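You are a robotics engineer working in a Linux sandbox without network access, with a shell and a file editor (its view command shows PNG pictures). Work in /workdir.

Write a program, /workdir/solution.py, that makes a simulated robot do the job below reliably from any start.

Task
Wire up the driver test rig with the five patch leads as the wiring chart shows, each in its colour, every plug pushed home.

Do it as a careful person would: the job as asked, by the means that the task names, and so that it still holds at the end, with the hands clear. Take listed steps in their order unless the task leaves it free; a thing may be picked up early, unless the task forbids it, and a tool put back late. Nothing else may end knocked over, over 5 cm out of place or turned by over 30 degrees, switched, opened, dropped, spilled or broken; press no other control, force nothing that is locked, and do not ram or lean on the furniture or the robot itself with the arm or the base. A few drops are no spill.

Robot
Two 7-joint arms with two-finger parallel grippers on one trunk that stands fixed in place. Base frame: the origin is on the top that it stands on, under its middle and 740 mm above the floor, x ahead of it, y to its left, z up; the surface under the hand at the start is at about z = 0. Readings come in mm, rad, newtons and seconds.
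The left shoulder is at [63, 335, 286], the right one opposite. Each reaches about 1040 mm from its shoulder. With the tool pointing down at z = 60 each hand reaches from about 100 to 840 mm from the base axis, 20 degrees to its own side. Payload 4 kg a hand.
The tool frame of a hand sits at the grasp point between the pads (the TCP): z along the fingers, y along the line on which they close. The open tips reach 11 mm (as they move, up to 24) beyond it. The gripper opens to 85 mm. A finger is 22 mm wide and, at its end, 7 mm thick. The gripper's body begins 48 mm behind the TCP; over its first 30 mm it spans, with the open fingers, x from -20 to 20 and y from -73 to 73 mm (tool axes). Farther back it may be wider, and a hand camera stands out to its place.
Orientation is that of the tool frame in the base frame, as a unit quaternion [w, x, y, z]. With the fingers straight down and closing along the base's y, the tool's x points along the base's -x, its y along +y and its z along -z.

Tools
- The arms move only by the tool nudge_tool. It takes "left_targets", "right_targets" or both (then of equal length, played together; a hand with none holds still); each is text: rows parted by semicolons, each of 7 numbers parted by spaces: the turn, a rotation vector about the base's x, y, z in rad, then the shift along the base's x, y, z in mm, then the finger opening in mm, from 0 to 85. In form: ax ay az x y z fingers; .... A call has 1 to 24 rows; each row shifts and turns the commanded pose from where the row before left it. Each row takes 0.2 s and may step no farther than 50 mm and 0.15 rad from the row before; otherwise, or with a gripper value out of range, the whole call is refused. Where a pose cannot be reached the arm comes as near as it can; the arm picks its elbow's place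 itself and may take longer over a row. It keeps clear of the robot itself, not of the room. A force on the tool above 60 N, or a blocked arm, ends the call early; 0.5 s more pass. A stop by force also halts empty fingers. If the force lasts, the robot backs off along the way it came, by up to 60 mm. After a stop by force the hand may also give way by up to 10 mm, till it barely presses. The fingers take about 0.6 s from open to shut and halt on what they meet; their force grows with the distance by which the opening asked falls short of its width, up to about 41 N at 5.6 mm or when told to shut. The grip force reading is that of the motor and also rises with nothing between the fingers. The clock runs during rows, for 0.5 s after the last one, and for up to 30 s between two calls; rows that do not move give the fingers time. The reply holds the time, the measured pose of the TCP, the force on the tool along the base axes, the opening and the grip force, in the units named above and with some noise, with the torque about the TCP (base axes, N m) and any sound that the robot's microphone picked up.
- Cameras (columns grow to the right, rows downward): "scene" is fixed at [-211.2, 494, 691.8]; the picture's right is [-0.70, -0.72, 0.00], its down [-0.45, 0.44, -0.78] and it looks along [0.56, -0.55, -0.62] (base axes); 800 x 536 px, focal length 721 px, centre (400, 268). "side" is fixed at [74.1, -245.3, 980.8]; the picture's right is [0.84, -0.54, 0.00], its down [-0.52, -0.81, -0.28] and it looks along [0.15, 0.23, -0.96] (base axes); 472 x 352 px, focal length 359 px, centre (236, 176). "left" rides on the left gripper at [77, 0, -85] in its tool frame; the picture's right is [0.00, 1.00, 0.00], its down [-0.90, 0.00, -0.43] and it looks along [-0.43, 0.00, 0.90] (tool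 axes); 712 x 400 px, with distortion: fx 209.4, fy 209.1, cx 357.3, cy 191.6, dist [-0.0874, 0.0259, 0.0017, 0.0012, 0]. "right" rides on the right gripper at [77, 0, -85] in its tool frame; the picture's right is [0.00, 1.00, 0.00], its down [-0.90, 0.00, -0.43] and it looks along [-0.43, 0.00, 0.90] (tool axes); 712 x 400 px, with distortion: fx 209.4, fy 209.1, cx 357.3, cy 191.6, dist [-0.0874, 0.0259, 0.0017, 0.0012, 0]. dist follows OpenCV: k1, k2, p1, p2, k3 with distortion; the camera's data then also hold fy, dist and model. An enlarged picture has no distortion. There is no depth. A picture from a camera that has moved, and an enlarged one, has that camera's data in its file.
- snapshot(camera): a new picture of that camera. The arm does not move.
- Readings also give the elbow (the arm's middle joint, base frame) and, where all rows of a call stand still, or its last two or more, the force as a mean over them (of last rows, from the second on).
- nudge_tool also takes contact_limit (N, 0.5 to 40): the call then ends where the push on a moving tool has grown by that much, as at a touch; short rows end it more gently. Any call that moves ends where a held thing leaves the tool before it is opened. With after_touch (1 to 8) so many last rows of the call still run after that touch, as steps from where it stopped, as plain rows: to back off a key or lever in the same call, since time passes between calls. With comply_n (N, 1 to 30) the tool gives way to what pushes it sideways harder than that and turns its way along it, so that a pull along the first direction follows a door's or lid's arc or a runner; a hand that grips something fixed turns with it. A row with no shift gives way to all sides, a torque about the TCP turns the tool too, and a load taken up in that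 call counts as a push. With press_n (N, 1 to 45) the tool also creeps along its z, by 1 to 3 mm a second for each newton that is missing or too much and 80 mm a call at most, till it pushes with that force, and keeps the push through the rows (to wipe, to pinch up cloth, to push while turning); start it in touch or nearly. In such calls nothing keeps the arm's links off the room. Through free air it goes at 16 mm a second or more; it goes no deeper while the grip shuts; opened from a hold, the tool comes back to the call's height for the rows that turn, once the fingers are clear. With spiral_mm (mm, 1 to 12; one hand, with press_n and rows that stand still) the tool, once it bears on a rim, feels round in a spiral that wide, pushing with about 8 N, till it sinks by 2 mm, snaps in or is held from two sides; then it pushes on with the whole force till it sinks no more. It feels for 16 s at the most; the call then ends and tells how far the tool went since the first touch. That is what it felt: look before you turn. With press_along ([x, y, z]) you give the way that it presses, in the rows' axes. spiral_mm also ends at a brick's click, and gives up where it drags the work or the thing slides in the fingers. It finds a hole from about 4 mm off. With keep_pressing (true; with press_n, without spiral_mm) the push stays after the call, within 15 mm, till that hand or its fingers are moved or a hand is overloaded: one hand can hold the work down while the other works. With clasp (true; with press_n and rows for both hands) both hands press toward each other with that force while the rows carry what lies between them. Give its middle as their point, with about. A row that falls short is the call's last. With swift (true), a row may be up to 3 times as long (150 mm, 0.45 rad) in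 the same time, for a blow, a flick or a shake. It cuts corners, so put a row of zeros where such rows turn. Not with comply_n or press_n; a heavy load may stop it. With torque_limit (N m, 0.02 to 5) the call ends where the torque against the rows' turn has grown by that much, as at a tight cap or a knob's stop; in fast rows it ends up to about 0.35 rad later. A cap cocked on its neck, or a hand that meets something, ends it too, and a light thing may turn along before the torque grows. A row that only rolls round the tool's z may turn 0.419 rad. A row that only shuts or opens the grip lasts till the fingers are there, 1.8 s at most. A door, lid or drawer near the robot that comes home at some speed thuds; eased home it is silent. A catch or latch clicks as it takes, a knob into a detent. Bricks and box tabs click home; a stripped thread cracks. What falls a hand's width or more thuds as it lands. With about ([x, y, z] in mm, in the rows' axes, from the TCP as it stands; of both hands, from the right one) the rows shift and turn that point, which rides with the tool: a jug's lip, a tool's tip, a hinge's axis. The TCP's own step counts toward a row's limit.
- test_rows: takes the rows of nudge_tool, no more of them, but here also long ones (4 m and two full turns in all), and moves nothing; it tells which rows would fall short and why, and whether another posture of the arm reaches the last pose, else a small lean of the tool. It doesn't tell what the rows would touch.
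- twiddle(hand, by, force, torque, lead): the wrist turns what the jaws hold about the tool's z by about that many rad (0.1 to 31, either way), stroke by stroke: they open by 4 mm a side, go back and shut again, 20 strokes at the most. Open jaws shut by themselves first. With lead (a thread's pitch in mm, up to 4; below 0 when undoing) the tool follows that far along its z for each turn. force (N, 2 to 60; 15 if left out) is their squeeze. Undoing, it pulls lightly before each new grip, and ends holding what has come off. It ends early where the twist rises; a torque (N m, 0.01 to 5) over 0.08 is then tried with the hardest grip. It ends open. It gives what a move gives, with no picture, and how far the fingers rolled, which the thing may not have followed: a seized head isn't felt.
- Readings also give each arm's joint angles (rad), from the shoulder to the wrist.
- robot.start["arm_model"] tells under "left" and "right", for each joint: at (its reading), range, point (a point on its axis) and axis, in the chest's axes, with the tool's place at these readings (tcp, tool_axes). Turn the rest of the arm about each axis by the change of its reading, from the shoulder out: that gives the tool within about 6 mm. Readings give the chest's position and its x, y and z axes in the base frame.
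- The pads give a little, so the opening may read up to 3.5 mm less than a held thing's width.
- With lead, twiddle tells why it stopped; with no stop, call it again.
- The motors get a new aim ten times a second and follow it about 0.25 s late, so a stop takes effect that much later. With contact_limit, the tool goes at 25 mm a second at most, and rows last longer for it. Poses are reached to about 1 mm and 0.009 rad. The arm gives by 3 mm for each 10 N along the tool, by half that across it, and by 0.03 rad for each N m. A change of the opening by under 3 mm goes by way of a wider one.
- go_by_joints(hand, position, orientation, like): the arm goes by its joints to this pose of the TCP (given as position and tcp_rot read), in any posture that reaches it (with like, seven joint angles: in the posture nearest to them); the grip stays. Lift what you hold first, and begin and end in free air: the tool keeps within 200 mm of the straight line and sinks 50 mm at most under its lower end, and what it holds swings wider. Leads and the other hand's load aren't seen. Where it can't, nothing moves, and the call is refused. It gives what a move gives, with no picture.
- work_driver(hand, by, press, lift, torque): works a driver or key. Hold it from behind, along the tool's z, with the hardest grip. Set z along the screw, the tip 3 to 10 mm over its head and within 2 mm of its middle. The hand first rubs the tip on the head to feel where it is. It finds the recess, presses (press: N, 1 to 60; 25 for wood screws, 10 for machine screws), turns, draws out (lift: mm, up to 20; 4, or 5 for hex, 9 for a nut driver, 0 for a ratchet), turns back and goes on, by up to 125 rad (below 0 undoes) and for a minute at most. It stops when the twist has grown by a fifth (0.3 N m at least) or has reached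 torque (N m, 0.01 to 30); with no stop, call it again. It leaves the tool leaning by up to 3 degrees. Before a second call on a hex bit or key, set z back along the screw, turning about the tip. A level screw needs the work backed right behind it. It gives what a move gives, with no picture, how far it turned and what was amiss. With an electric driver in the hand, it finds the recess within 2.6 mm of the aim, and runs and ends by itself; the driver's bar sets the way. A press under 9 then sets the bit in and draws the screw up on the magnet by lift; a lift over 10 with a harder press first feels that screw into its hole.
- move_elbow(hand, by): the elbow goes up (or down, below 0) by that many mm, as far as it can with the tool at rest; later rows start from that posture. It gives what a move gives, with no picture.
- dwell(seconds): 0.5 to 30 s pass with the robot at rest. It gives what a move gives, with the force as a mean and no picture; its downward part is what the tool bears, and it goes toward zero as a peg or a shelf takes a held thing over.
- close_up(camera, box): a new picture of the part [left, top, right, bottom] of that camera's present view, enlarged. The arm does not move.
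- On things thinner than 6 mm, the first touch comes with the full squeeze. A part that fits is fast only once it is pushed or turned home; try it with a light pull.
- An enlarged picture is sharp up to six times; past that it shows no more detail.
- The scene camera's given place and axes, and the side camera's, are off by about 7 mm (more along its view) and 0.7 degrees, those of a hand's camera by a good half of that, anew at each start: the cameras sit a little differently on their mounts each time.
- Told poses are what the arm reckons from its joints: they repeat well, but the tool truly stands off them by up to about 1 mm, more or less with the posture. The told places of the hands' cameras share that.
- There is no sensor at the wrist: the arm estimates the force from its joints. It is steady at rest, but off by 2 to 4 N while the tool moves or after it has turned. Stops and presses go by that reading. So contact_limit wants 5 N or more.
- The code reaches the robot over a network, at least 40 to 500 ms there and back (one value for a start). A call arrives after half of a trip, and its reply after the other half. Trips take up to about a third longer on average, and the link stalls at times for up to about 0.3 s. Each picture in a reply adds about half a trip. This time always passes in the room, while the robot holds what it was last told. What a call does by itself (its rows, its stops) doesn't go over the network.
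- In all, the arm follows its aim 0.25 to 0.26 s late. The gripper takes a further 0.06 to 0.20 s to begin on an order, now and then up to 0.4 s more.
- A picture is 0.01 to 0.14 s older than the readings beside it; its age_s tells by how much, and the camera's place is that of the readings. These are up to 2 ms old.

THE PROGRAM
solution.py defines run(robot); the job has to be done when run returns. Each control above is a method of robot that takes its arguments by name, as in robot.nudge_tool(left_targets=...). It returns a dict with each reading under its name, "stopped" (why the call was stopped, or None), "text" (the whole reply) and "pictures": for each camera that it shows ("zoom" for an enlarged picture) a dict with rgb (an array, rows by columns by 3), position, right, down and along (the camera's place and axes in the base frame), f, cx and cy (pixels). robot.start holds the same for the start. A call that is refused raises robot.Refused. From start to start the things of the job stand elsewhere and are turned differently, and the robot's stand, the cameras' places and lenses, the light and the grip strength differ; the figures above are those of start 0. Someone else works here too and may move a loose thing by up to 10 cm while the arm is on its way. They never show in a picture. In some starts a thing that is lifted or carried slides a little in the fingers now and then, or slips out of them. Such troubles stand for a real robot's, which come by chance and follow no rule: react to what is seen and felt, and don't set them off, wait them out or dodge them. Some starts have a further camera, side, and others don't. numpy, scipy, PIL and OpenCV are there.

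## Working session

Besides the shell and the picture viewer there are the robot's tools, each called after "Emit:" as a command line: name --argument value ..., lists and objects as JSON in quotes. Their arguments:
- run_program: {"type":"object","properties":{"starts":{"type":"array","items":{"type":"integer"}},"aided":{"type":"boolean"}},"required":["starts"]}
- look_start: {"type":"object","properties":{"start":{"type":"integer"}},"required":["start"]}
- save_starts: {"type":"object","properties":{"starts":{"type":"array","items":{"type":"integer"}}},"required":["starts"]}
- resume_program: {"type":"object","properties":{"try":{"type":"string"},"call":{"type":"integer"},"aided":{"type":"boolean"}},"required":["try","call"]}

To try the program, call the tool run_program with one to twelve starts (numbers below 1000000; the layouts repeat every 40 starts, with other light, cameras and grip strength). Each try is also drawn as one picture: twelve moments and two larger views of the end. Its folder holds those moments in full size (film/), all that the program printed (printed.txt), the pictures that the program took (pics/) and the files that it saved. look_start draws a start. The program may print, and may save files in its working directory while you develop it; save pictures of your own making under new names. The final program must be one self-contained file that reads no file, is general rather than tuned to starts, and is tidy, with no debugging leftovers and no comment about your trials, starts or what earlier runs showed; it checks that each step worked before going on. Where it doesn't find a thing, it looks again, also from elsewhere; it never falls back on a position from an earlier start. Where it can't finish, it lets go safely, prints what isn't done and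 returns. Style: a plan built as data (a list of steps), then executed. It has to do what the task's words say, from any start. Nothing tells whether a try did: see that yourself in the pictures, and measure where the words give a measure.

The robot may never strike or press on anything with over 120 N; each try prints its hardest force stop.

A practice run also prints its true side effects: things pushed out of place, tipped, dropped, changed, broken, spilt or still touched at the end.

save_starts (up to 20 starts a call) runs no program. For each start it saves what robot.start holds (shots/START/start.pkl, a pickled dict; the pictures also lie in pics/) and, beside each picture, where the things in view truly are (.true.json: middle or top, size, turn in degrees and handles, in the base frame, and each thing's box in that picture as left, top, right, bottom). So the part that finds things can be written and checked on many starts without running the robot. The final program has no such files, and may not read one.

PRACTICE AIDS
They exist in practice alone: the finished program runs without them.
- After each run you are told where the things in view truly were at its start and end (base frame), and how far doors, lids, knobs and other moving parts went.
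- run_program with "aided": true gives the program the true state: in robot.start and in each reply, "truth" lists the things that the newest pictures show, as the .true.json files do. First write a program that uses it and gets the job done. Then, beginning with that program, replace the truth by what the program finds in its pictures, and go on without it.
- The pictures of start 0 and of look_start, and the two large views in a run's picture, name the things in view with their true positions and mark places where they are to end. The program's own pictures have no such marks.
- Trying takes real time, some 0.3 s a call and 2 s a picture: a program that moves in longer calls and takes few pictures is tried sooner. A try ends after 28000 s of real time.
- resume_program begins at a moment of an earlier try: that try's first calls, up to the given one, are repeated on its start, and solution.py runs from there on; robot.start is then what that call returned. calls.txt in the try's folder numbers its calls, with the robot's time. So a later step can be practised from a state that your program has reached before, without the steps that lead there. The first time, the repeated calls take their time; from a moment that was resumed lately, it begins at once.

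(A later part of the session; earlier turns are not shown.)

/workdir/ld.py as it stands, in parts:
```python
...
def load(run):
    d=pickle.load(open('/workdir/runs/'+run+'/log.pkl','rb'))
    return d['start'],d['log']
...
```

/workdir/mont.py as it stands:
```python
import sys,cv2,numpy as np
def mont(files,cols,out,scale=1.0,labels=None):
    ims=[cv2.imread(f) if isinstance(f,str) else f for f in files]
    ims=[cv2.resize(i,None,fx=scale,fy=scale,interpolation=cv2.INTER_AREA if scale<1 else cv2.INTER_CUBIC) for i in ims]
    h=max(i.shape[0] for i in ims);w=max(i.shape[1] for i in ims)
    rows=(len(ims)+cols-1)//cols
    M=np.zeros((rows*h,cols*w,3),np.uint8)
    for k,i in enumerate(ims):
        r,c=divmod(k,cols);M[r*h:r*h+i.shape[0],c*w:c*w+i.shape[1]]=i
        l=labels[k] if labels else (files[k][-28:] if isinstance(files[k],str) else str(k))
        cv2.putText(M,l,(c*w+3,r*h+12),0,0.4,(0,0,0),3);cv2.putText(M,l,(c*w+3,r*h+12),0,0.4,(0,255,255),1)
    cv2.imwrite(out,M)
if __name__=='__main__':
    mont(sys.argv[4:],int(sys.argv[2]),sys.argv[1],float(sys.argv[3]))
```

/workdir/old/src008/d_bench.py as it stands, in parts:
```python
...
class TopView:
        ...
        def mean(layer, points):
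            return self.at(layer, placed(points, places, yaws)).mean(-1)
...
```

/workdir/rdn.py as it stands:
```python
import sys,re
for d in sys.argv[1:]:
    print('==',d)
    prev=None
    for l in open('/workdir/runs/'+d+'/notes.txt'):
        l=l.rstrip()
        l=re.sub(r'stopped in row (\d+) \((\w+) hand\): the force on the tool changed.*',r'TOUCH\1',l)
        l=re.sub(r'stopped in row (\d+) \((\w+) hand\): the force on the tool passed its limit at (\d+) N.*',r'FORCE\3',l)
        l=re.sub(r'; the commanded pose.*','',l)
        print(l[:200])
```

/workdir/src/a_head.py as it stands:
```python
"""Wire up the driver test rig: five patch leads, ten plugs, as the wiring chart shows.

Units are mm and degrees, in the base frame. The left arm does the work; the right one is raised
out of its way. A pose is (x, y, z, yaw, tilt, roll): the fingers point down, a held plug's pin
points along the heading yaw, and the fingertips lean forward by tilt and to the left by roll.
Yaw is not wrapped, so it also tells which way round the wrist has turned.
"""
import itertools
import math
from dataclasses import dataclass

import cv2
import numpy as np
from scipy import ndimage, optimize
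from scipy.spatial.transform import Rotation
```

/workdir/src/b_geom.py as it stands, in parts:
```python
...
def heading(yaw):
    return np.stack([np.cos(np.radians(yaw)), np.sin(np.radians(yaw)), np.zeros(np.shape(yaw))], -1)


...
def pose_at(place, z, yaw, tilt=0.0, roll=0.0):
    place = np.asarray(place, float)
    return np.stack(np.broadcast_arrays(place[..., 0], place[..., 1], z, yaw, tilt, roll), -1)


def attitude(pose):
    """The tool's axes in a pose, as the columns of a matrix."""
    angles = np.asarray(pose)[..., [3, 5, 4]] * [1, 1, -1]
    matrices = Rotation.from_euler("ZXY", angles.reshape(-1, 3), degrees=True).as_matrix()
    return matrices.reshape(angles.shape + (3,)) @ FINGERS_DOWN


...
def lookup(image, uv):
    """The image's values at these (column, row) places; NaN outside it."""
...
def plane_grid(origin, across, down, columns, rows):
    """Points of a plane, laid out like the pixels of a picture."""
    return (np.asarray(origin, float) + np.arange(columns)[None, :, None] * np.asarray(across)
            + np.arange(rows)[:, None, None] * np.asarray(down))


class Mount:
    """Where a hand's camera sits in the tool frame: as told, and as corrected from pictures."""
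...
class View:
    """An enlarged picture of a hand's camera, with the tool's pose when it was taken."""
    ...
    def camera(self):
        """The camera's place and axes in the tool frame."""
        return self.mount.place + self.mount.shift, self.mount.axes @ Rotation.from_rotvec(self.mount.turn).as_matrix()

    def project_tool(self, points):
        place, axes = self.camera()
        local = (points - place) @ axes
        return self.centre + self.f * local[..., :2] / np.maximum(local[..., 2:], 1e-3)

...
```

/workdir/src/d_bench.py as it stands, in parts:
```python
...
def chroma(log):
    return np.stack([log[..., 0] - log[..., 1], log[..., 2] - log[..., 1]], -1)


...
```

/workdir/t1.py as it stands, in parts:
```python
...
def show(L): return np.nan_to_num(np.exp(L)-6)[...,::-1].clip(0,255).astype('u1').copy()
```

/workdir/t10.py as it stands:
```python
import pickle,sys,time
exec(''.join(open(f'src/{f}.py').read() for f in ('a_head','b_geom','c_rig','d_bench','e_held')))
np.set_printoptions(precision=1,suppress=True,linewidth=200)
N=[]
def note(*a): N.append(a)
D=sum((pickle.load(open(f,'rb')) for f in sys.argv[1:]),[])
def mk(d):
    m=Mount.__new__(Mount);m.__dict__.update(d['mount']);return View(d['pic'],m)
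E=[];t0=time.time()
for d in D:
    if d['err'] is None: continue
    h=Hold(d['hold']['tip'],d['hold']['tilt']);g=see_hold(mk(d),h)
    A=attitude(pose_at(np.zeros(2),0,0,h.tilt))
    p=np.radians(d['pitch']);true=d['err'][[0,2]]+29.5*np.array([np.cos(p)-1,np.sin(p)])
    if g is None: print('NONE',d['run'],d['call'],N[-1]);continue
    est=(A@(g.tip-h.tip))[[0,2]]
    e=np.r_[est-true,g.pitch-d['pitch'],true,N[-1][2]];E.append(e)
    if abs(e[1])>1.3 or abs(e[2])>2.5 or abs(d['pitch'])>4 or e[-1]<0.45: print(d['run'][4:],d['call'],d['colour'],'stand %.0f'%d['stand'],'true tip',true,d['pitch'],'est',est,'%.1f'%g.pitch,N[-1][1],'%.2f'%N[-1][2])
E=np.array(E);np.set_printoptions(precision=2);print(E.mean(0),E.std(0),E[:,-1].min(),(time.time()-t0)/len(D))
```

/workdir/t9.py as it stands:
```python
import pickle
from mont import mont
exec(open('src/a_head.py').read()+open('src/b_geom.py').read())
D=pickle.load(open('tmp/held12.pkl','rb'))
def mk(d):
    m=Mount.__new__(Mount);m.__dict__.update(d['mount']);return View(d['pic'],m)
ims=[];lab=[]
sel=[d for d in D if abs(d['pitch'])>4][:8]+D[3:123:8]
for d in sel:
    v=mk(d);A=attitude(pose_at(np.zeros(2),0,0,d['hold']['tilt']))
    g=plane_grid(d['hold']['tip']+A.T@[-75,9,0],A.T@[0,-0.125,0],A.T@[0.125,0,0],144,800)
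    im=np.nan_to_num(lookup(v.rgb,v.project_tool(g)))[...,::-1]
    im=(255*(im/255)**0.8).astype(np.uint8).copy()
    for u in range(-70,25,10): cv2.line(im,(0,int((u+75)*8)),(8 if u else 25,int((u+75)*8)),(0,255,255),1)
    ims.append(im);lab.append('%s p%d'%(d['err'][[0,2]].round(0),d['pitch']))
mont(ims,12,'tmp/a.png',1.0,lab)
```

```bash
cd /workdir; cat > t11.py <<'E'
import pickle,sys
exec(''.join(open(f'src/{f}.py').read() for f in ('a_head','b_geom')))
np.set_printoptions(precision=1,suppress=True,linewidth=200)
D=pickle.load(open('tmp/held12.pkl','rb'))
R=[]
for d in D:
    if d['err'] is None: continue
    p=np.radians(d['pitch']);tip=d['err'][[0,2]]+29.5*np.array([np.cos(p)-1,np.sin(p)])
    g=d['err'][[0,2]]-8.5*np.array([np.cos(p)-1,np.sin(p)])
    R.append([*g,d['pitch'],*tip,d['err'][1]])
    if abs(d['pitch'])>2 or abs(g[0])>2.5 or abs(g[1])>1.5: print(d['run'][4:],d['call'],d['colour'],'grip',g,'pitch',d['pitch'],'tip',tip, 'stand %.0f'%d['stand'])
R=np.array(R);print(np.median(R,0),R.std(0),len(R))
E
python3 t11.py; python3 t9.py
```

```text
start1 208 black grip [-0.7 -0.5] pitch 3 tip [-0.8  1.5] stand 45
start1 248 yellow grip [-1.6 -1.5] pitch 0 tip [-1.6 -1.5] stand 45
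start5 125 blue grip [-0.9 -1.6] pitch 2 tip [-0.9 -0.2] stand 44
start9 168 red grip [-1.4  0.1] pitch -3 tip [-1.5 -1.9] stand 45
start11 82 yellow grip [-0.1 -1. ] pitch 6 tip [-0.3  3. ] stand 46
start11 214 black grip [-1.4  1.2] pitch 5 tip [-1.6  4.6] stand 45
start18 137 yellow grip [ 0.8 -2.5] pitch 8 tip [0.4 2.8] stand 45
start24 146 blue grip [0.3 1.5] pitch -5 tip [ 0.1 -1.8] stand 46
start25 29 green grip [ 1.2 -1.2] pitch 3 tip [1.2 0.8] stand 45
start25 94 blue grip [ 2.2 -3.6] pitch 21 tip [-0.4 10.1] stand 46
start25 137 blue grip [0.6 0.8] pitch -3 tip [ 0.6 -1.2] stand 45
start25 183 yellow grip [ 1.8 -1.2] pitch 3 tip [1.8 0.8] stand 46
start31 194 yellow grip [ 0.3 -1.8] pitch 1 tip [ 0.3 -1.2] stand 46
start31 259 black grip [-0.9 -7.8] pitch 24 tip [-4.2  7.6] stand 45
start31 291 black grip [-2.1  2.4] pitch 16 tip [-3.6 12.8] stand 44
start31 392 black grip [-0.5  1.6] pitch 18 tip [-2.4 13.4] stand 45
start35 208 red grip [-0.2  2.3] pitch -6 tip [-0.4 -1.7] stand 47
[-0.5 -0.2  0.  -0.5 -0.2  0.1] [0.9 1.  3.8 1.  2.2 0.4] 123
```

View /workdir/tmp/a.png

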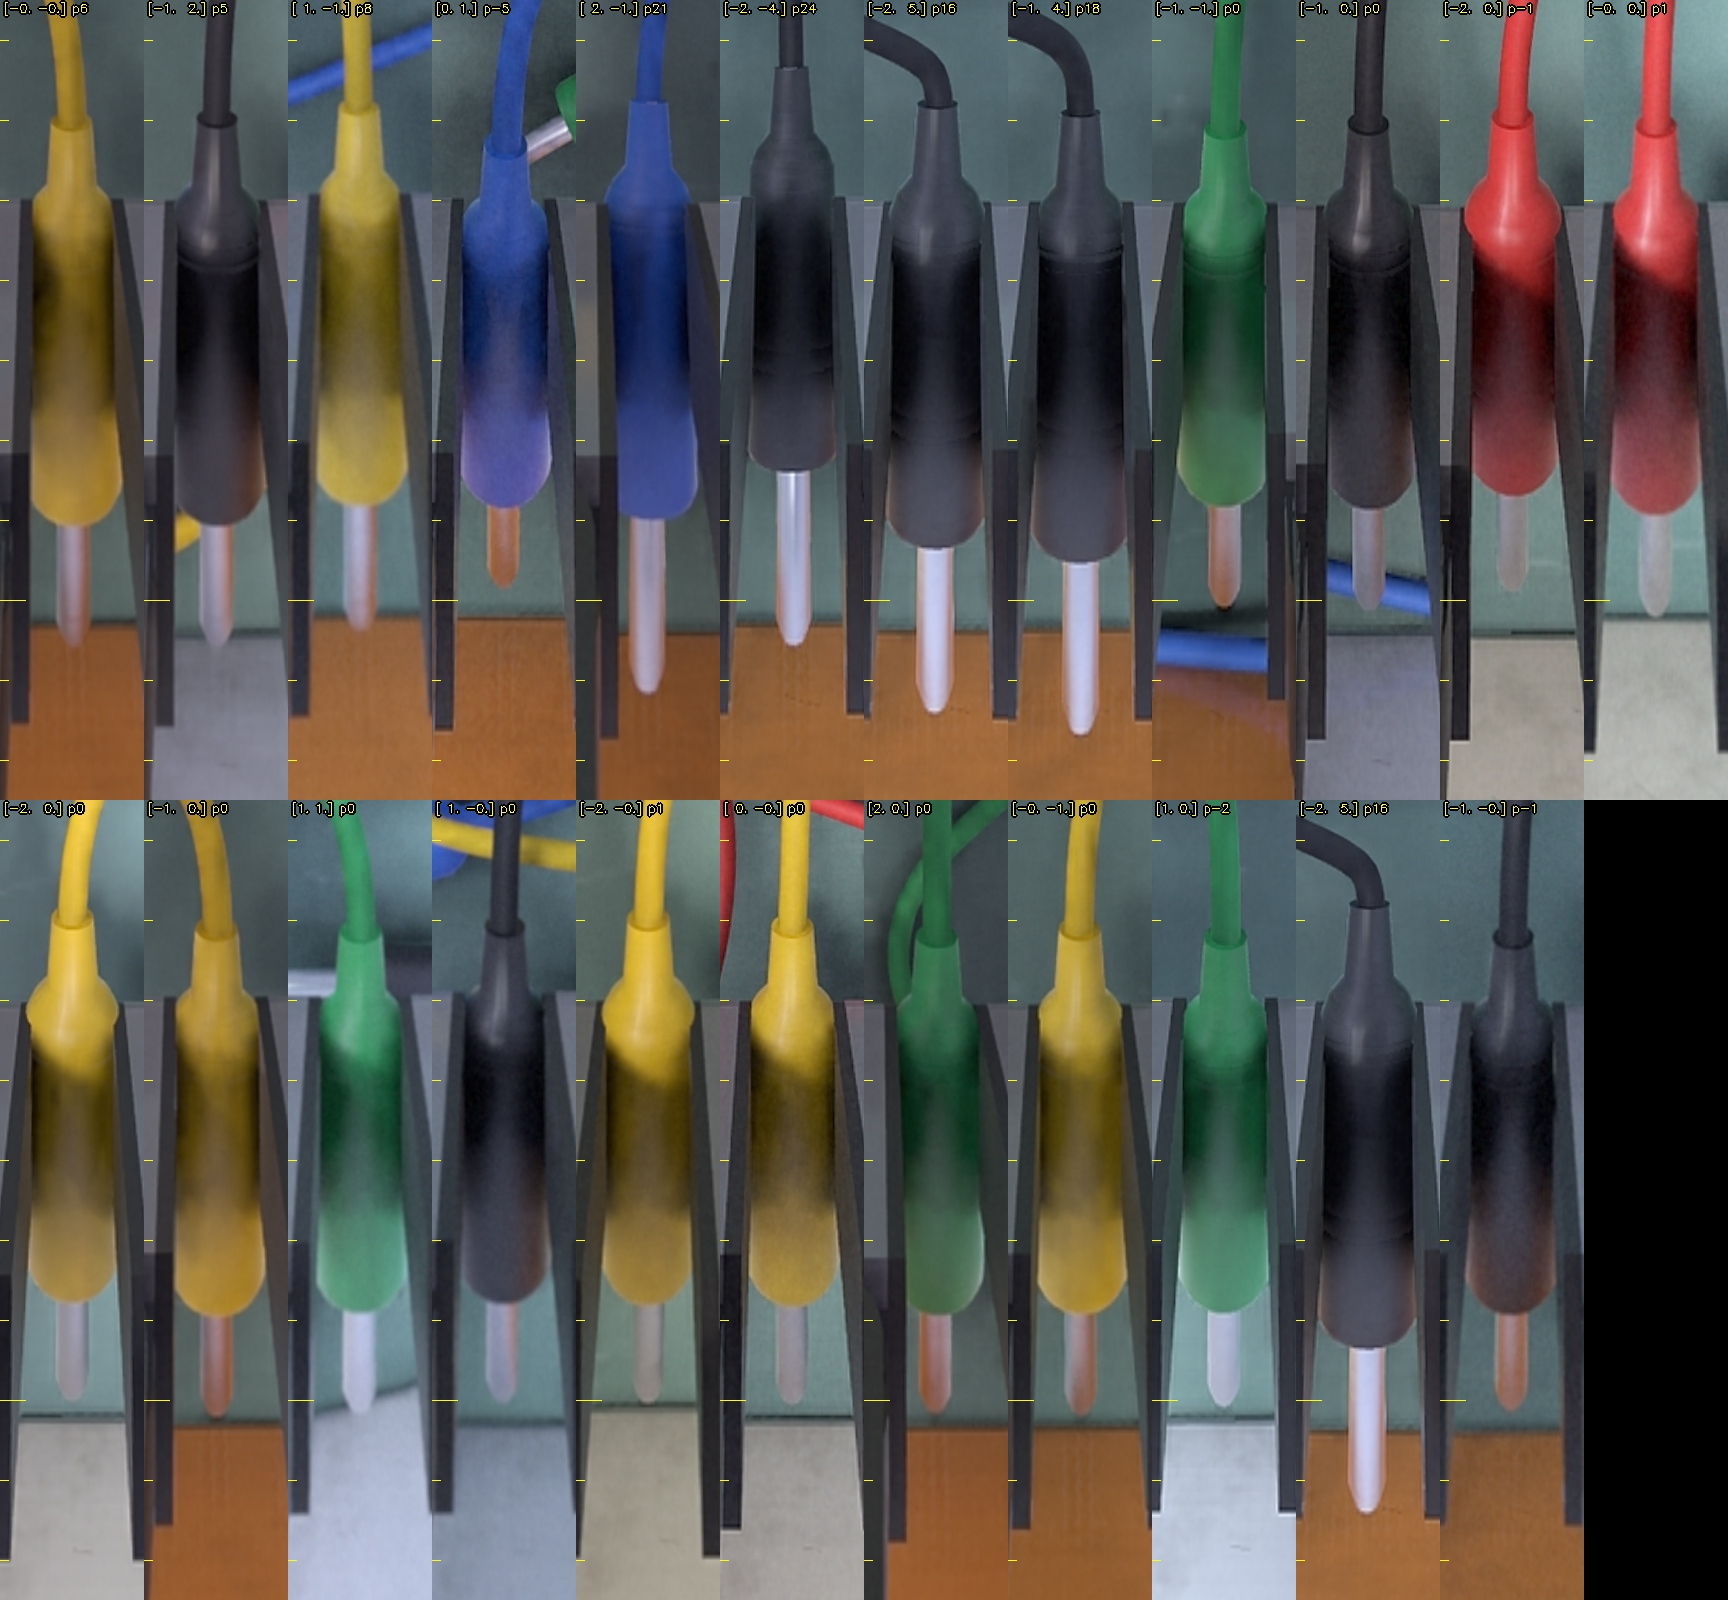

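```bash
cd /workdir; cat > t12.py <<'E'
import pickle,sys
exec(''.join(open(f'src/{f}.py').read() for f in ('a_head','b_geom','c_rig','d_bench')))
np.set_printoptions(precision=2,suppress=True,linewidth=200)
D=pickle.load(open('tmp/held12.pkl','rb'))
def mk(d):
    m=Mount.__new__(Mount);m.__dict__.update(d['mount']);return View(d['pic'],m)
sc=0.1
def edges(d,off=(0,0)):
    v=mk(d);A=attitude(pose_at(np.zeros(2),0,0,d['hold']['tilt']))
    g=plane_grid(d['hold']['tip']+A.T@[-70+off[0],-8+off[1],0],A.T@[sc,0,0],A.T@[0,sc,0],800,161)
    s=cv2.GaussianBlur(np.nan_to_num(lookup(v.log,v.project_tool(g))),(0,0),1.5)
    o=[]
    for ax in (1,0):
        st=np.roll(s,3,ax)-np.roll(s,-3,ax);z=np.hypot(np.linalg.norm(chroma(st),axis=2),0.5*st.mean(2));o.append(z/(z+0.12))
    return np.array(o)
L=[d for d in D if abs(d['pitch'])<=0.5 and d['stand']>40];print(len(L))
off=[np.array([d['err'][0]+0.5,0.0]) for d in L]
for it in range(3):
    E=[edges(d,o) for d,o in zip(L,off)];M=np.mean(E,0)
    for i,e in enumerate(E):
        r=cv2.matchTemplate(np.ascontiguousarray(e.transpose(1,2,0)).astype(np.float32),np.ascontiguousarray(M.transpose(1,2,0)[12:-12,30:-30]).astype(np.float32),cv2.TM_CCOEFF_NORMED)
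        y,x=np.unravel_index(r.argmax(),r.shape);off[i]=off[i]+sc*np.array([x-30,y-12])
    o=np.array(off);print(o.mean(0),o.std(0),np.mean([a[0]-d['err'][0] for a,d in zip(off,L)]),np.std([a[0]-d['err'][0] for a,d in zip(off,L)]))
    m=np.mean([a[0]-d['err'][0] for a,d in zip(off,L)]);off=[a-[m,0] for a in off]
M=np.mean([edges(d,o) for d,o in zip(L,off)],0)
im=np.zeros((161,800,3));im[...,2]=M[0];im[...,1]=M[1]
im=cv2.resize((np.clip(im*1.4,0,1)*255).astype(np.uint8),None,fx=2.4,fy=2.4)
for u in range(-70,10,2): cv2.line(im,(int((u+70)*24+1),0),(int((u+70)*24+1),10 if u%10 else 386),(255,255,0),1)
for v in range(-8,9,2): cv2.line(im,(0,int((v+8)*24+1)),(1920,int((v+8)*24+1)),(128,0,0),1)
cv2.imwrite('tmp/a.png',im)
U=np.arange(800)*sc-70;V=np.arange(161)*sc-8
for v in (0,1,2,2.3,3,3.5,4,4.5):
    p=(M[0][int(round((v+8)/sc))]+M[0][int(round((8-v)/sc))])/2
    k=[i for i in range(5,795) if p[i]==p[i-5:i+6].max() and p[i]>0.3];print('v',v,[(round(U[i],1).item(),round(float(p[i]),2)) for i in k])
for u in (-64,-61,-60,-58.5,-57,-55,-53,-52,-51,-50,-14,-9,-6,-4,-3,-2,-1,0,1):
    p=M[1][:,int(round((u+70)/sc))];p=(p+p[::-1])/2
    k=[i for i in range(80,156) if p[i]==p[i-4:i+5].max() and p[i]>0.3];print('u',u,[(round(V[i],1).item(),round(float(p[i]),2)) for i in k])
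E
python3 t12.py
```

```text
81
[ 0.09 -0.  ] [0.57 0.07] 0.4691358024691359 0.7954565387338769
[-0.38 -0.  ] [0.6  0.07] -0.0037037037037038014 0.8298684253627883
[-0.38 -0.  ] [0.61 0.07] -0.004938271604938261 0.8351356823813646
v 0 [(-57.9, 0.6), (-57.1, 0.67), (-47.1, 0.31), (-42.6, 0.42), (-41.4, 0.36), (-40.1, 0.45), (-38.3, 0.34), (-11.0, 0.76), (1.4, 0.63), (2.7, 0.46)]
v 1 [(-57.3, 0.68), (-42.7, 0.45), (-41.4, 0.34), (-40.2, 0.43), (-11.1, 0.75), (1.0, 0.57), (2.7, 0.46)]
v 2 [(-59.6, 0.73), (-57.8, 0.65), (-43.7, 0.39), (-42.8, 0.45), (-41.4, 0.38), (-40.4, 0.45), (-39.6, 0.5), (-37.6, 0.33), (-32.2, 0.36), (-30.5, 0.36), (-11.4, 0.72), (-0.6, 0.38), (2.7, 0.47)]
v 2.3 [(-59.5, 0.74), (-58.0, 0.59), (-42.9, 0.47), (-41.4, 0.41), (-40.5, 0.47), (-39.6, 0.55), (-37.6, 0.35), (-36.7, 0.32), (-35.8, 0.31), (-35.2, 0.31), (-32.2, 0.37), (-30.5, 0.42), (-11.5, 0.71), (2.7, 0.47)]
v 3 [(-50.9, 0.47), (-43.1, 0.49), (-41.6, 0.47), (-39.9, 0.59), (-38.0, 0.36), (-36.8, 0.35), (-34.1, 0.34), (-32.4, 0.37), (-30.8, 0.51), (-11.9, 0.69), (2.6, 0.47)]
v 3.5 [(-50.6, 0.67), (-43.4, 0.48), (-41.9, 0.49), (-41.0, 0.52), (-40.1, 0.59), (-38.9, 0.39), (-37.8, 0.37), (-36.7, 0.37), (-35.9, 0.36), (-35.0, 0.35), (-33.8, 0.37), (-33.1, 0.37), (-31.0, 0.5), (-22.5, 0.31), (-12.3, 0.68), (2.6, 0.46)]
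v 4 [(-50.3, 0.67), (-43.7, 0.51), (-42.3, 0.47), (-41.3, 0.5), (-40.4, 0.57), (-37.6, 0.39), (-36.2, 0.39), (-33.5, 0.4), (-30.9, 0.46), (-24.2, 0.3), (-22.8, 0.33), (-12.7, 0.66), (2.7, 0.46)]
v 4.5 [(-49.8, 0.66), (-45.0, 0.43), (-44.2, 0.45), (-42.7, 0.49), (-41.7, 0.52), (-40.9, 0.54), (-39.5, 0.41), (-38.2, 0.41), (-36.2, 0.41), (-34.0, 0.38), (-32.8, 0.4), (-32.1, 0.41), (-30.1, 0.47), (-29.3, 0.47), (-24.6, 0.32), (-23.3, 0.36), (-13.2, 0.62), (2.7, 0.46)]
u -64 [(1.8, 0.8)]
u -61 [(0.5, 0.35), (1.8, 0.81)]
u -60 [(1.9, 0.79)]
u -58.5 [(2.5, 0.84)]
u -57 [(0.9, 0.37), (2.6, 0.77)]
u -55 [(0.8, 0.37), (2.8, 0.77)]
u -53 [(0.0, 0.45), (0.9, 0.43), (3.0, 0.77)]
u -52 [(0.0, 0.51), (1.0, 0.46), (3.1, 0.76)]
u -51 [(0.0, 0.55), (1.0, 0.47), (3.2, 0.72)]
u -50 [(0.0, 0.56), (1.1, 0.47), (4.6, 0.67), (6.5, 0.35)]
u -14 [(4.9, 0.7)]
u -9 [(2.0, 0.67), (6.4, 0.54)]
u -6 [(2.0, 0.67), (6.6, 0.51)]
u -4 [(2.0, 0.66), (6.7, 0.48)]
u -3 [(2.0, 0.67), (6.7, 0.47)]
u -2 [(2.0, 0.67), (6.7, 0.46)]
u -1 [(1.9, 0.67)]
u 0 [(1.5, 0.65), (6.7, 0.43)]
u 1 [(1.0, 0.59), (6.7, 0.41)]
```

View /workdir/tmp/a.png

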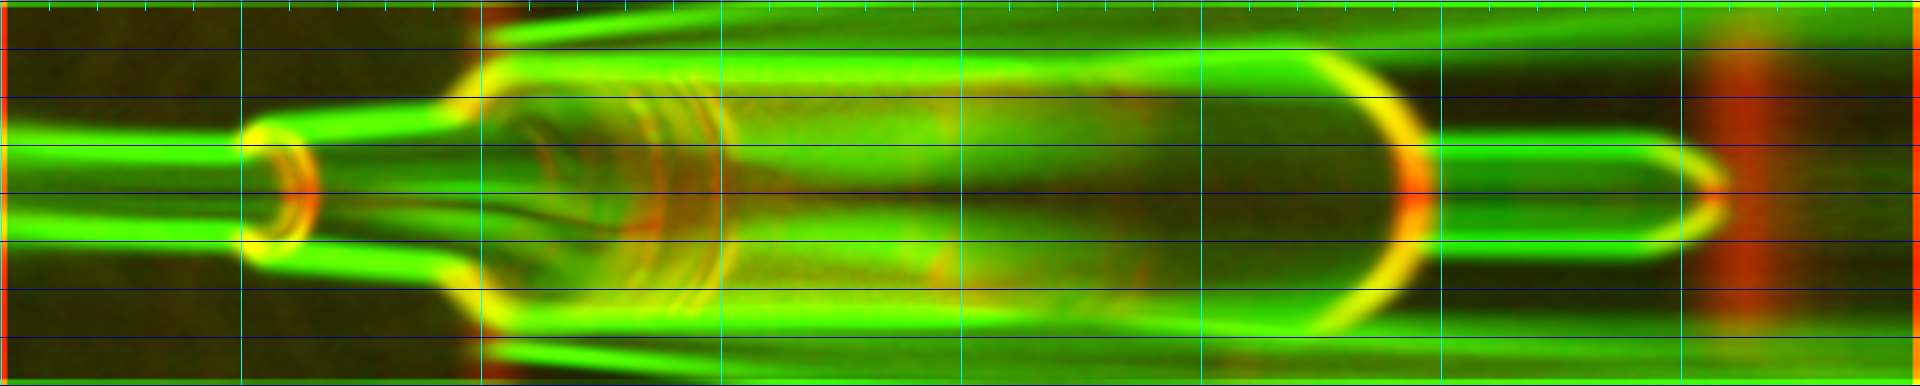

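```bash
cd /workdir; cat > src/e_held.py <<'E'


# ---------------------------------------------------------------- the plug in the fingers

GRIP_BEHIND_TIP = 38.0
# A plug's outline as the hand's camera sees it from behind and above. Each row is a point (along the plug from
# its tip, to the side, upward), whether the edge there runs along the plug, and a weight: below 0 where no edge is.
OUTLINE = np.array([(t, side * v, m, lengthwise, weight) for side in (1, -1) for t, v, m, lengthwise, weight in (
    (-61.6, 2.8, 0, 1, -1), (-60.4, 2.8, 0, 1, -1), (-58.7, 2.2, -1.4, 0, 2), (-58.5, 2.5, 0, 1, 1), (-57, 2.6, 0, 1, 1),
    (-47.2, 3.7, -4.9, 0, 1), (-47.2, 4.2, -4.4, 0, 1), (-17, 0.9, 5.45, 0, 1.5), (-17, 2.85, 4.65, 0, 1.5), (-17, 4.3, 3.5, 0, 1),
    (-6, 2, 0, 1, 1), (-2.5, 2, 0, 1, 1), (-1.3, 1.5, 1.1, 1, 1.5), (-0.3, 1.0, 1.1, 1, 1.5), (0, 2.3, 1.1, 1, -1),
    (1.2, 1.1, 1.1, 1, -1), (2, 2, 1.1, 1, -1))])


@dataclass
class Hold:
    """How a plug sits in the hand: its pin's tip in the tool frame, the tool's tilt when it was gripped level,
    and how far it has since pitched in the fingers, pin up."""
    tip: np.ndarray
    tilt: float
    pitch: float = 0.0


def see_hold(view, hold):
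    """Fit the plug's outline to a picture: how it truly sits in the fingers; None if it does not show."""
    ahead, left, up = axes = attitude(pose_at(np.zeros(2), 0, 0, hold.tilt))
    scale, low = 0.2, np.array([-85.0, -8.0])
    strip = plane_grid(hold.tip + low @ axes[:2], scale * ahead, scale * left, 600, 80)
    strip = cv2.GaussianBlur(np.nan_to_num(lookup(view.log, view.project_tool(strip))), (0, 0), 1.0)
    edges = []
    for axis in (1, 0):
        step = np.roll(strip, 2, axis) - np.roll(strip, -2, axis)
        size = np.hypot(np.linalg.norm(chroma(step), axis=2), 0.5 * step.mean(2))
        edges.append(size / (size + 0.12))
    eye = axes @ (view.camera()[0] - hold.tip)

    def fit(slides, rises, pitches):
        guesses = np.array(list(itertools.product(slides, rises, pitches)))
        slide, rise, pitch = guesses.T[..., None]
        along, across, above, lengthwise, weights = (OUTLINE + [GRIP_BEHIND_TIP, 0, 0, 0, 0]).T
        cos, sin = np.cos(np.radians(pitch)), np.sin(np.radians(pitch))
        points = np.stack(np.broadcast_arrays(slide + along * cos - above * sin - GRIP_BEHIND_TIP, across), -1)
        spread = eye[2] / (eye[2] - rise - along * sin - above * cos)
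        uv = (eye[:2] + (points - eye[:2]) * spread[..., None] - low) / scale
        found = np.nan_to_num(np.where(lengthwise, lookup(edges[1], uv), lookup(edges[0], uv)))
        oddness = np.log1p((slide / 3) ** 2) + np.log1p((rise / (1 + np.abs(pitch) / 6)) ** 2) + np.log1p((pitch / 6) ** 2)
        scores = found @ weights / weights.clip(0).sum() - ODD * oddness[:, 0]
        return guesses[scores.argmax()], scores.max()

    best, _ = fit(np.arange(-14, 14.1, 0.5), np.arange(-9, 7.6, 1.0), np.arange(-28, 33, 1.0))
    (slide, rise, pitch), score = fit(*(value + np.linspace(-reach, reach, 11) for value, reach in zip(best, (0.8, 1.0, 1.5))))
    tip = hold.tip + (slide - GRIP_BEHIND_TIP) * ahead + rise * up + GRIP_BEHIND_TIP * heading(pitch)[:2] @ axes[[0, 2]]
    note("held", np.array([slide, rise, pitch]), score)  # DBG
    return Hold(tip, hold.tilt, pitch) if score > 0.3 else None
E
sed -i 's/^N=\[\]/N=[];import os;ODD=float(os.environ.get("ODD",0.02))/' t10.py
for o in 0.01 0.025; do ODD=$o python3 t10.py tmp/held12.pkl | tail -24; done
```

```text
start1 62 blue stand 47 true tip [-1.8  0.1] 0 est [-2.5  1.6] 0.3 [-2.5  1.4  0.3] 0.67
start5 125 blue stand 44 true tip [-0.9 -0.2] 2 est [-1.   1.9] 2.0 [-1.   0.6  2. ] 0.63
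start5 158 blue stand 45 true tip [-2.2 -0.7] 0 est [-2.2  0.8] 0.3 [-2.2  0.6  0.3] 0.67
start11 82 yellow stand 46 true tip [-0.3  3. ] 6 est [-0.3  3.7] 5.3 [-0.2  0.2  5.3] 0.71
start11 214 black stand 45 true tip [-1.6  4.6] 5 est [-1.4  4.5] 4.7 [-1.3  1.4  4.7] 0.65
start11 268 red stand 46 true tip [-1.2 -0.1] 1 est [-1.3  1.3] 0.7 [-1.3  0.8  0.7] 0.70
start11 289 blue stand 45 true tip [-0.  -0.9] 0 est [-0.2  0.4] 0.0 [-0.2  0.4  0. ] 0.69
start18 137 yellow stand 45 true tip [0.4 2.8] 8 est [-1.5  3.2] 6.4 [-1.3 -1.   6.4] 0.66
start24 146 blue stand 46 true tip [ 0.1 -1.8] -5 est [-1.  -1.7] -5.3 [-0.8  1.8 -5.3] 0.70
start24 196 black stand 46 true tip [ 0.9 -0.1] -1 est [-0.2 -0.5] -1.7 [-0.2  0.6 -1.7] 0.38
start25 94 blue stand 46 true tip [-0.4 10.1] 21 est [-4.5  7.2] 5.7 [-4.3  3.4  5.7] 0.52
start31 259 black stand 45 true tip [-4.2  7.6] 24 est [-3.3  6.5] 22.7 [-0.3 -8.2 22.7] 0.49
start31 291 black stand 44 true tip [-3.6 12.8] 16 est [-4.2 13.4] 15.9 [-2.7  3.  15.9] 0.59
start31 392 black stand 45 true tip [-2.4 13.4] 18 est [-3.2 13.9] 16.1 [-1.7  3.4 16.1] 0.59
start35 208 red stand 47 true tip [-0.4 -1.7] -6 est [-0.3 -1.8] -6.4 [-0.   2.4 -6.4] 0.67
[-0.31  0.31 -0.43 -0.46  0.2   0.67] [0.77 0.61 1.43 0.96 2.18 0.05] 0.37875049371020847 0.11249500561535843
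start5 125 blue stand 44 true tip [-0.9 -0.2] 2 est [-0.9  1.7] 2.3 [-0.8  0.2  2.3] 0.62
start11 82 yellow stand 46 true tip [-0.3  3. ] 6 est [-0.3  3.7] 5.3 [-0.2  0.2  5.3] 0.70
start11 214 black stand 45 true tip [-1.6  4.6] 5 est [-1.1  4.3] 5.0 [-1.  1.  5.] 0.64
start18 137 yellow stand 45 true tip [0.4 2.8] 8 est [-1.5  3.2] 6.0 [-1.3 -0.8  6. ] 0.65
start24 146 blue stand 46 true tip [ 0.1 -1.8] -5 est [-0.4 -2.2] -4.9 [-0.3  1.  -4.9] 0.69
start24 196 black stand 46 true tip [ 0.9 -0.1] -1 est [-0.2 -0.5] -1.7 [-0.2  0.6 -1.7] 0.37
start25 94 blue stand 46 true tip [-0.4 10.1] 21 est [-4.1  7. ] 6.3 [-3.8  2.8  6.3] 0.48
start31 259 black stand 45 true tip [-4.2  7.6] 24 est [-3.3  6.5] 22.7 [-0.3 -8.2 22.7] 0.43
start31 291 black stand 44 true tip [-3.6 12.8] 16 est [-3.8 13.1] 16.1 [-2.3  2.6 16.1] 0.55
start31 392 black stand 45 true tip [-2.4 13.4] 18 est [-2.6 13.9] 17.6 [-0.9  2.4 17.6] 0.55
start35 208 red stand 47 true tip [-0.4 -1.7] -6 est [ 0.5 -2.3] -5.9 [ 0.7  1.6 -5.9] 0.65
[-0.16  0.21 -0.3  -0.46  0.2   0.67] [0.77 0.59 1.39 0.96 2.18 0.06] 0.37457294249278433 0.10421262911664761
```

```bash
cd /workdir; python3 - <<'E'
s=open('src/e_held.py').read()
s=s.replace('''    def fit(slides, rises, pitches):
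        guesses = np.array(list(itertools.product(slides, rises, pitches)))
        slide, rise, pitch = guesses.T[..., None]''','''    def fit(*ranges):
        guesses = np.stack(np.meshgrid(*ranges), -1).reshape(-1, 4)
        slide, rise, pitch, side = guesses.T[..., None]''')
s=s.replace('''points = np.stack(np.broadcast_arrays(slide + along * cos - above * sin - GRIP_BEHIND_TIP, across), -1)''','''points = np.stack([slide + along * cos - above * sin - GRIP_BEHIND_TIP, across + side], -1)''')
s=s.replace('ODD * oddness','0.02 * oddness')
s=s.replace('''np.arange(-28, 33, 1.0))
    (slide, rise, pitch), score = fit(*(value + np.linspace(-reach, reach, 11) for value, reach in zip(best, (0.8, 1.0, 1.5))))''','''np.arange(-28, 33, 1.0), (-0.7, 0.0, 0.7))
    (slide, rise, pitch, _), score = fit(*(value + np.linspace(-reach, reach, 9) for value, reach in zip(best, (0.8, 1.0, 1.6, 0.5))))''')
open('src/e_held.py','w').write(s)
E
python3 t10.py tmp/held12.pkl | tail -24; python3 rdn.py runs/012_start25 | sed -n 1,400p | cut -c1-220 | grep -v -e '^.* push ' -e ' enter ' | head -70
```

```text
start1 248 yellow stand 45 true tip [-1.6 -1.5] 0 est [-1.2 -0.1] -0.2 [-1.2  0.  -0.2] 0.71
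start5 125 blue stand 44 true tip [-0.9 -0.2] 2 est [-0.9  1.8] 2.4 [-0.9  0.2  2.4] 0.62
start11 82 yellow stand 46 true tip [-0.3  3. ] 6 est [-0.5  3.8] 5.0 [-0.4  0.5  5. ] 0.72
start11 214 black stand 45 true tip [-1.6  4.6] 5 est [-1.1  4.3] 5.0 [-1.  1.  5.] 0.64
start18 137 yellow stand 45 true tip [0.4 2.8] 8 est [-2.   3.7] 6.0 [-1.8 -0.2  6. ] 0.66
start24 146 blue stand 46 true tip [ 0.1 -1.8] -5 est [-0.5 -2.1] -5.0 [-0.4  1.2 -5. ] 0.69
start24 196 black stand 46 true tip [ 0.9 -0.1] -1 est [ 1.1 -1.5] -2.6 [ 1.1  0.2 -2.6] 0.44
start25 94 blue stand 46 true tip [-0.4 10.1] 21 est [-4.2  7. ] 6.0 [-4.  3.  6.] 0.49
start31 259 black stand 45 true tip [-4.2  7.6] 24 est [-3.4  6.6] 22.6 [-0.5 -8.  22.6] 0.48
start31 291 black stand 44 true tip [-3.6 12.8] 16 est [-4.  13.3] 15.8 [-2.6  3.  15.8] 0.56
start31 392 black stand 45 true tip [-2.4 13.4] 18 est [-3.1 13.8] 15.8 [-1.7  3.5 15.8] 0.57
start35 208 red stand 47 true tip [-0.4 -1.7] -6 est [ 0.4 -2.3] -5.8 [ 0.6  1.5 -5.8] 0.65
[-0.22  0.25 -0.35 -0.46  0.2   0.67] [0.8  0.61 1.44 0.96 2.18 0.05] 0.4413057419664511 0.27549019092466775
== runs/012_start25Traceback (most recent call last):
  File "/workdir/rdn.py", line 5, in <module>
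    for l in open('/workdir/runs/'+d+'/notes.txt'):
             ~~~~^^^^^^^^^^^^^^^^^^^^^^^^^^^^^^^^^
FileNotFoundError: [Errno 2] No such file or directory: '/workdir/runs/runs/012_start25/notes.txt'
```

```bash
cd /workdir; cat > t13.py <<'E'
import pickle,sys
src=''.join(open(f'src/{f}.py').read() for f in ('a_head','b_geom','c_rig','d_bench','e_held'))
src=src.replace("        return guesses[scores.argmax()], scores.max()","        G.append((guesses,scores,found,uv,edges,strip))\n        return guesses[scores.argmax()], scores.max()")
exec(src);G=[]
np.set_printoptions(precision=2,suppress=True,linewidth=200)
def note(*a): pass
D=pickle.load(open(sys.argv[1],'rb'))
def mk(d):
    m=Mount.__new__(Mount);m.__dict__.update(d['mount']);return View(d['pic'],m)
d=[d for d in D if d['run'].endswith(sys.argv[2]) and d['call']==int(sys.argv[3])][0]
see_hold(mk(d),Hold(d['hold']['tip'],d['hold']['tilt']))
g,s,f,uv,e,strip=G[0]
ims=[]
for sel in (s>-9,np.abs(g[:,2]-d['pitch'])<4):
    k=np.where(sel,s,-9).argmax();print(g[k],s[k],f[k].reshape(2,-1))
    im=np.zeros(e[0].shape+(3,));im[...,2]=e[0];im[...,1]=e[1]
    im=cv2.resize((np.clip(im*1.2,0,1)*255).astype(np.uint8),None,fx=3,fy=3)
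    for p in uv[k]: cv2.circle(im,(int(p[0]*3+1),int(p[1]*3+1)),3,(255,128,255),-1)
    ims.append(im)
ims.append(cv2.resize(np.exp(strip[...,::-1]).clip(0,255).astype(np.uint8),None,fx=3,fy=3))
cv2.imwrite('tmp/a.png',np.vstack(ims))
E
python3 t13.py tmp/held12.pkl start25 94
```

```text
[-4.  3.  6.  0.] 0.49413556759040145 [[0.13 0.17 0.72 0.81 0.82 0.58 0.69 0.79 0.7  0.23 0.68 0.71 0.55 0.2  0.81 0.27 0.76]
 [0.08 0.06 0.74 0.8  0.8  0.36 0.65 0.79 0.75 0.66 0.57 0.6  0.77 0.83 0.06 0.83 0.22]]
[ 1.  -4.  20.   0.7] 0.4088695823390329 [[0.15 0.15 0.13 0.09 0.07 0.65 0.62 0.78 0.76 0.12 0.75 0.83 0.84 0.83 0.14 0.46 0.31]
 [0.6  0.66 0.71 0.54 0.07 0.09 0.09 0.79 0.72 0.68 0.73 0.83 0.84 0.85 0.34 0.34 0.11]]
```

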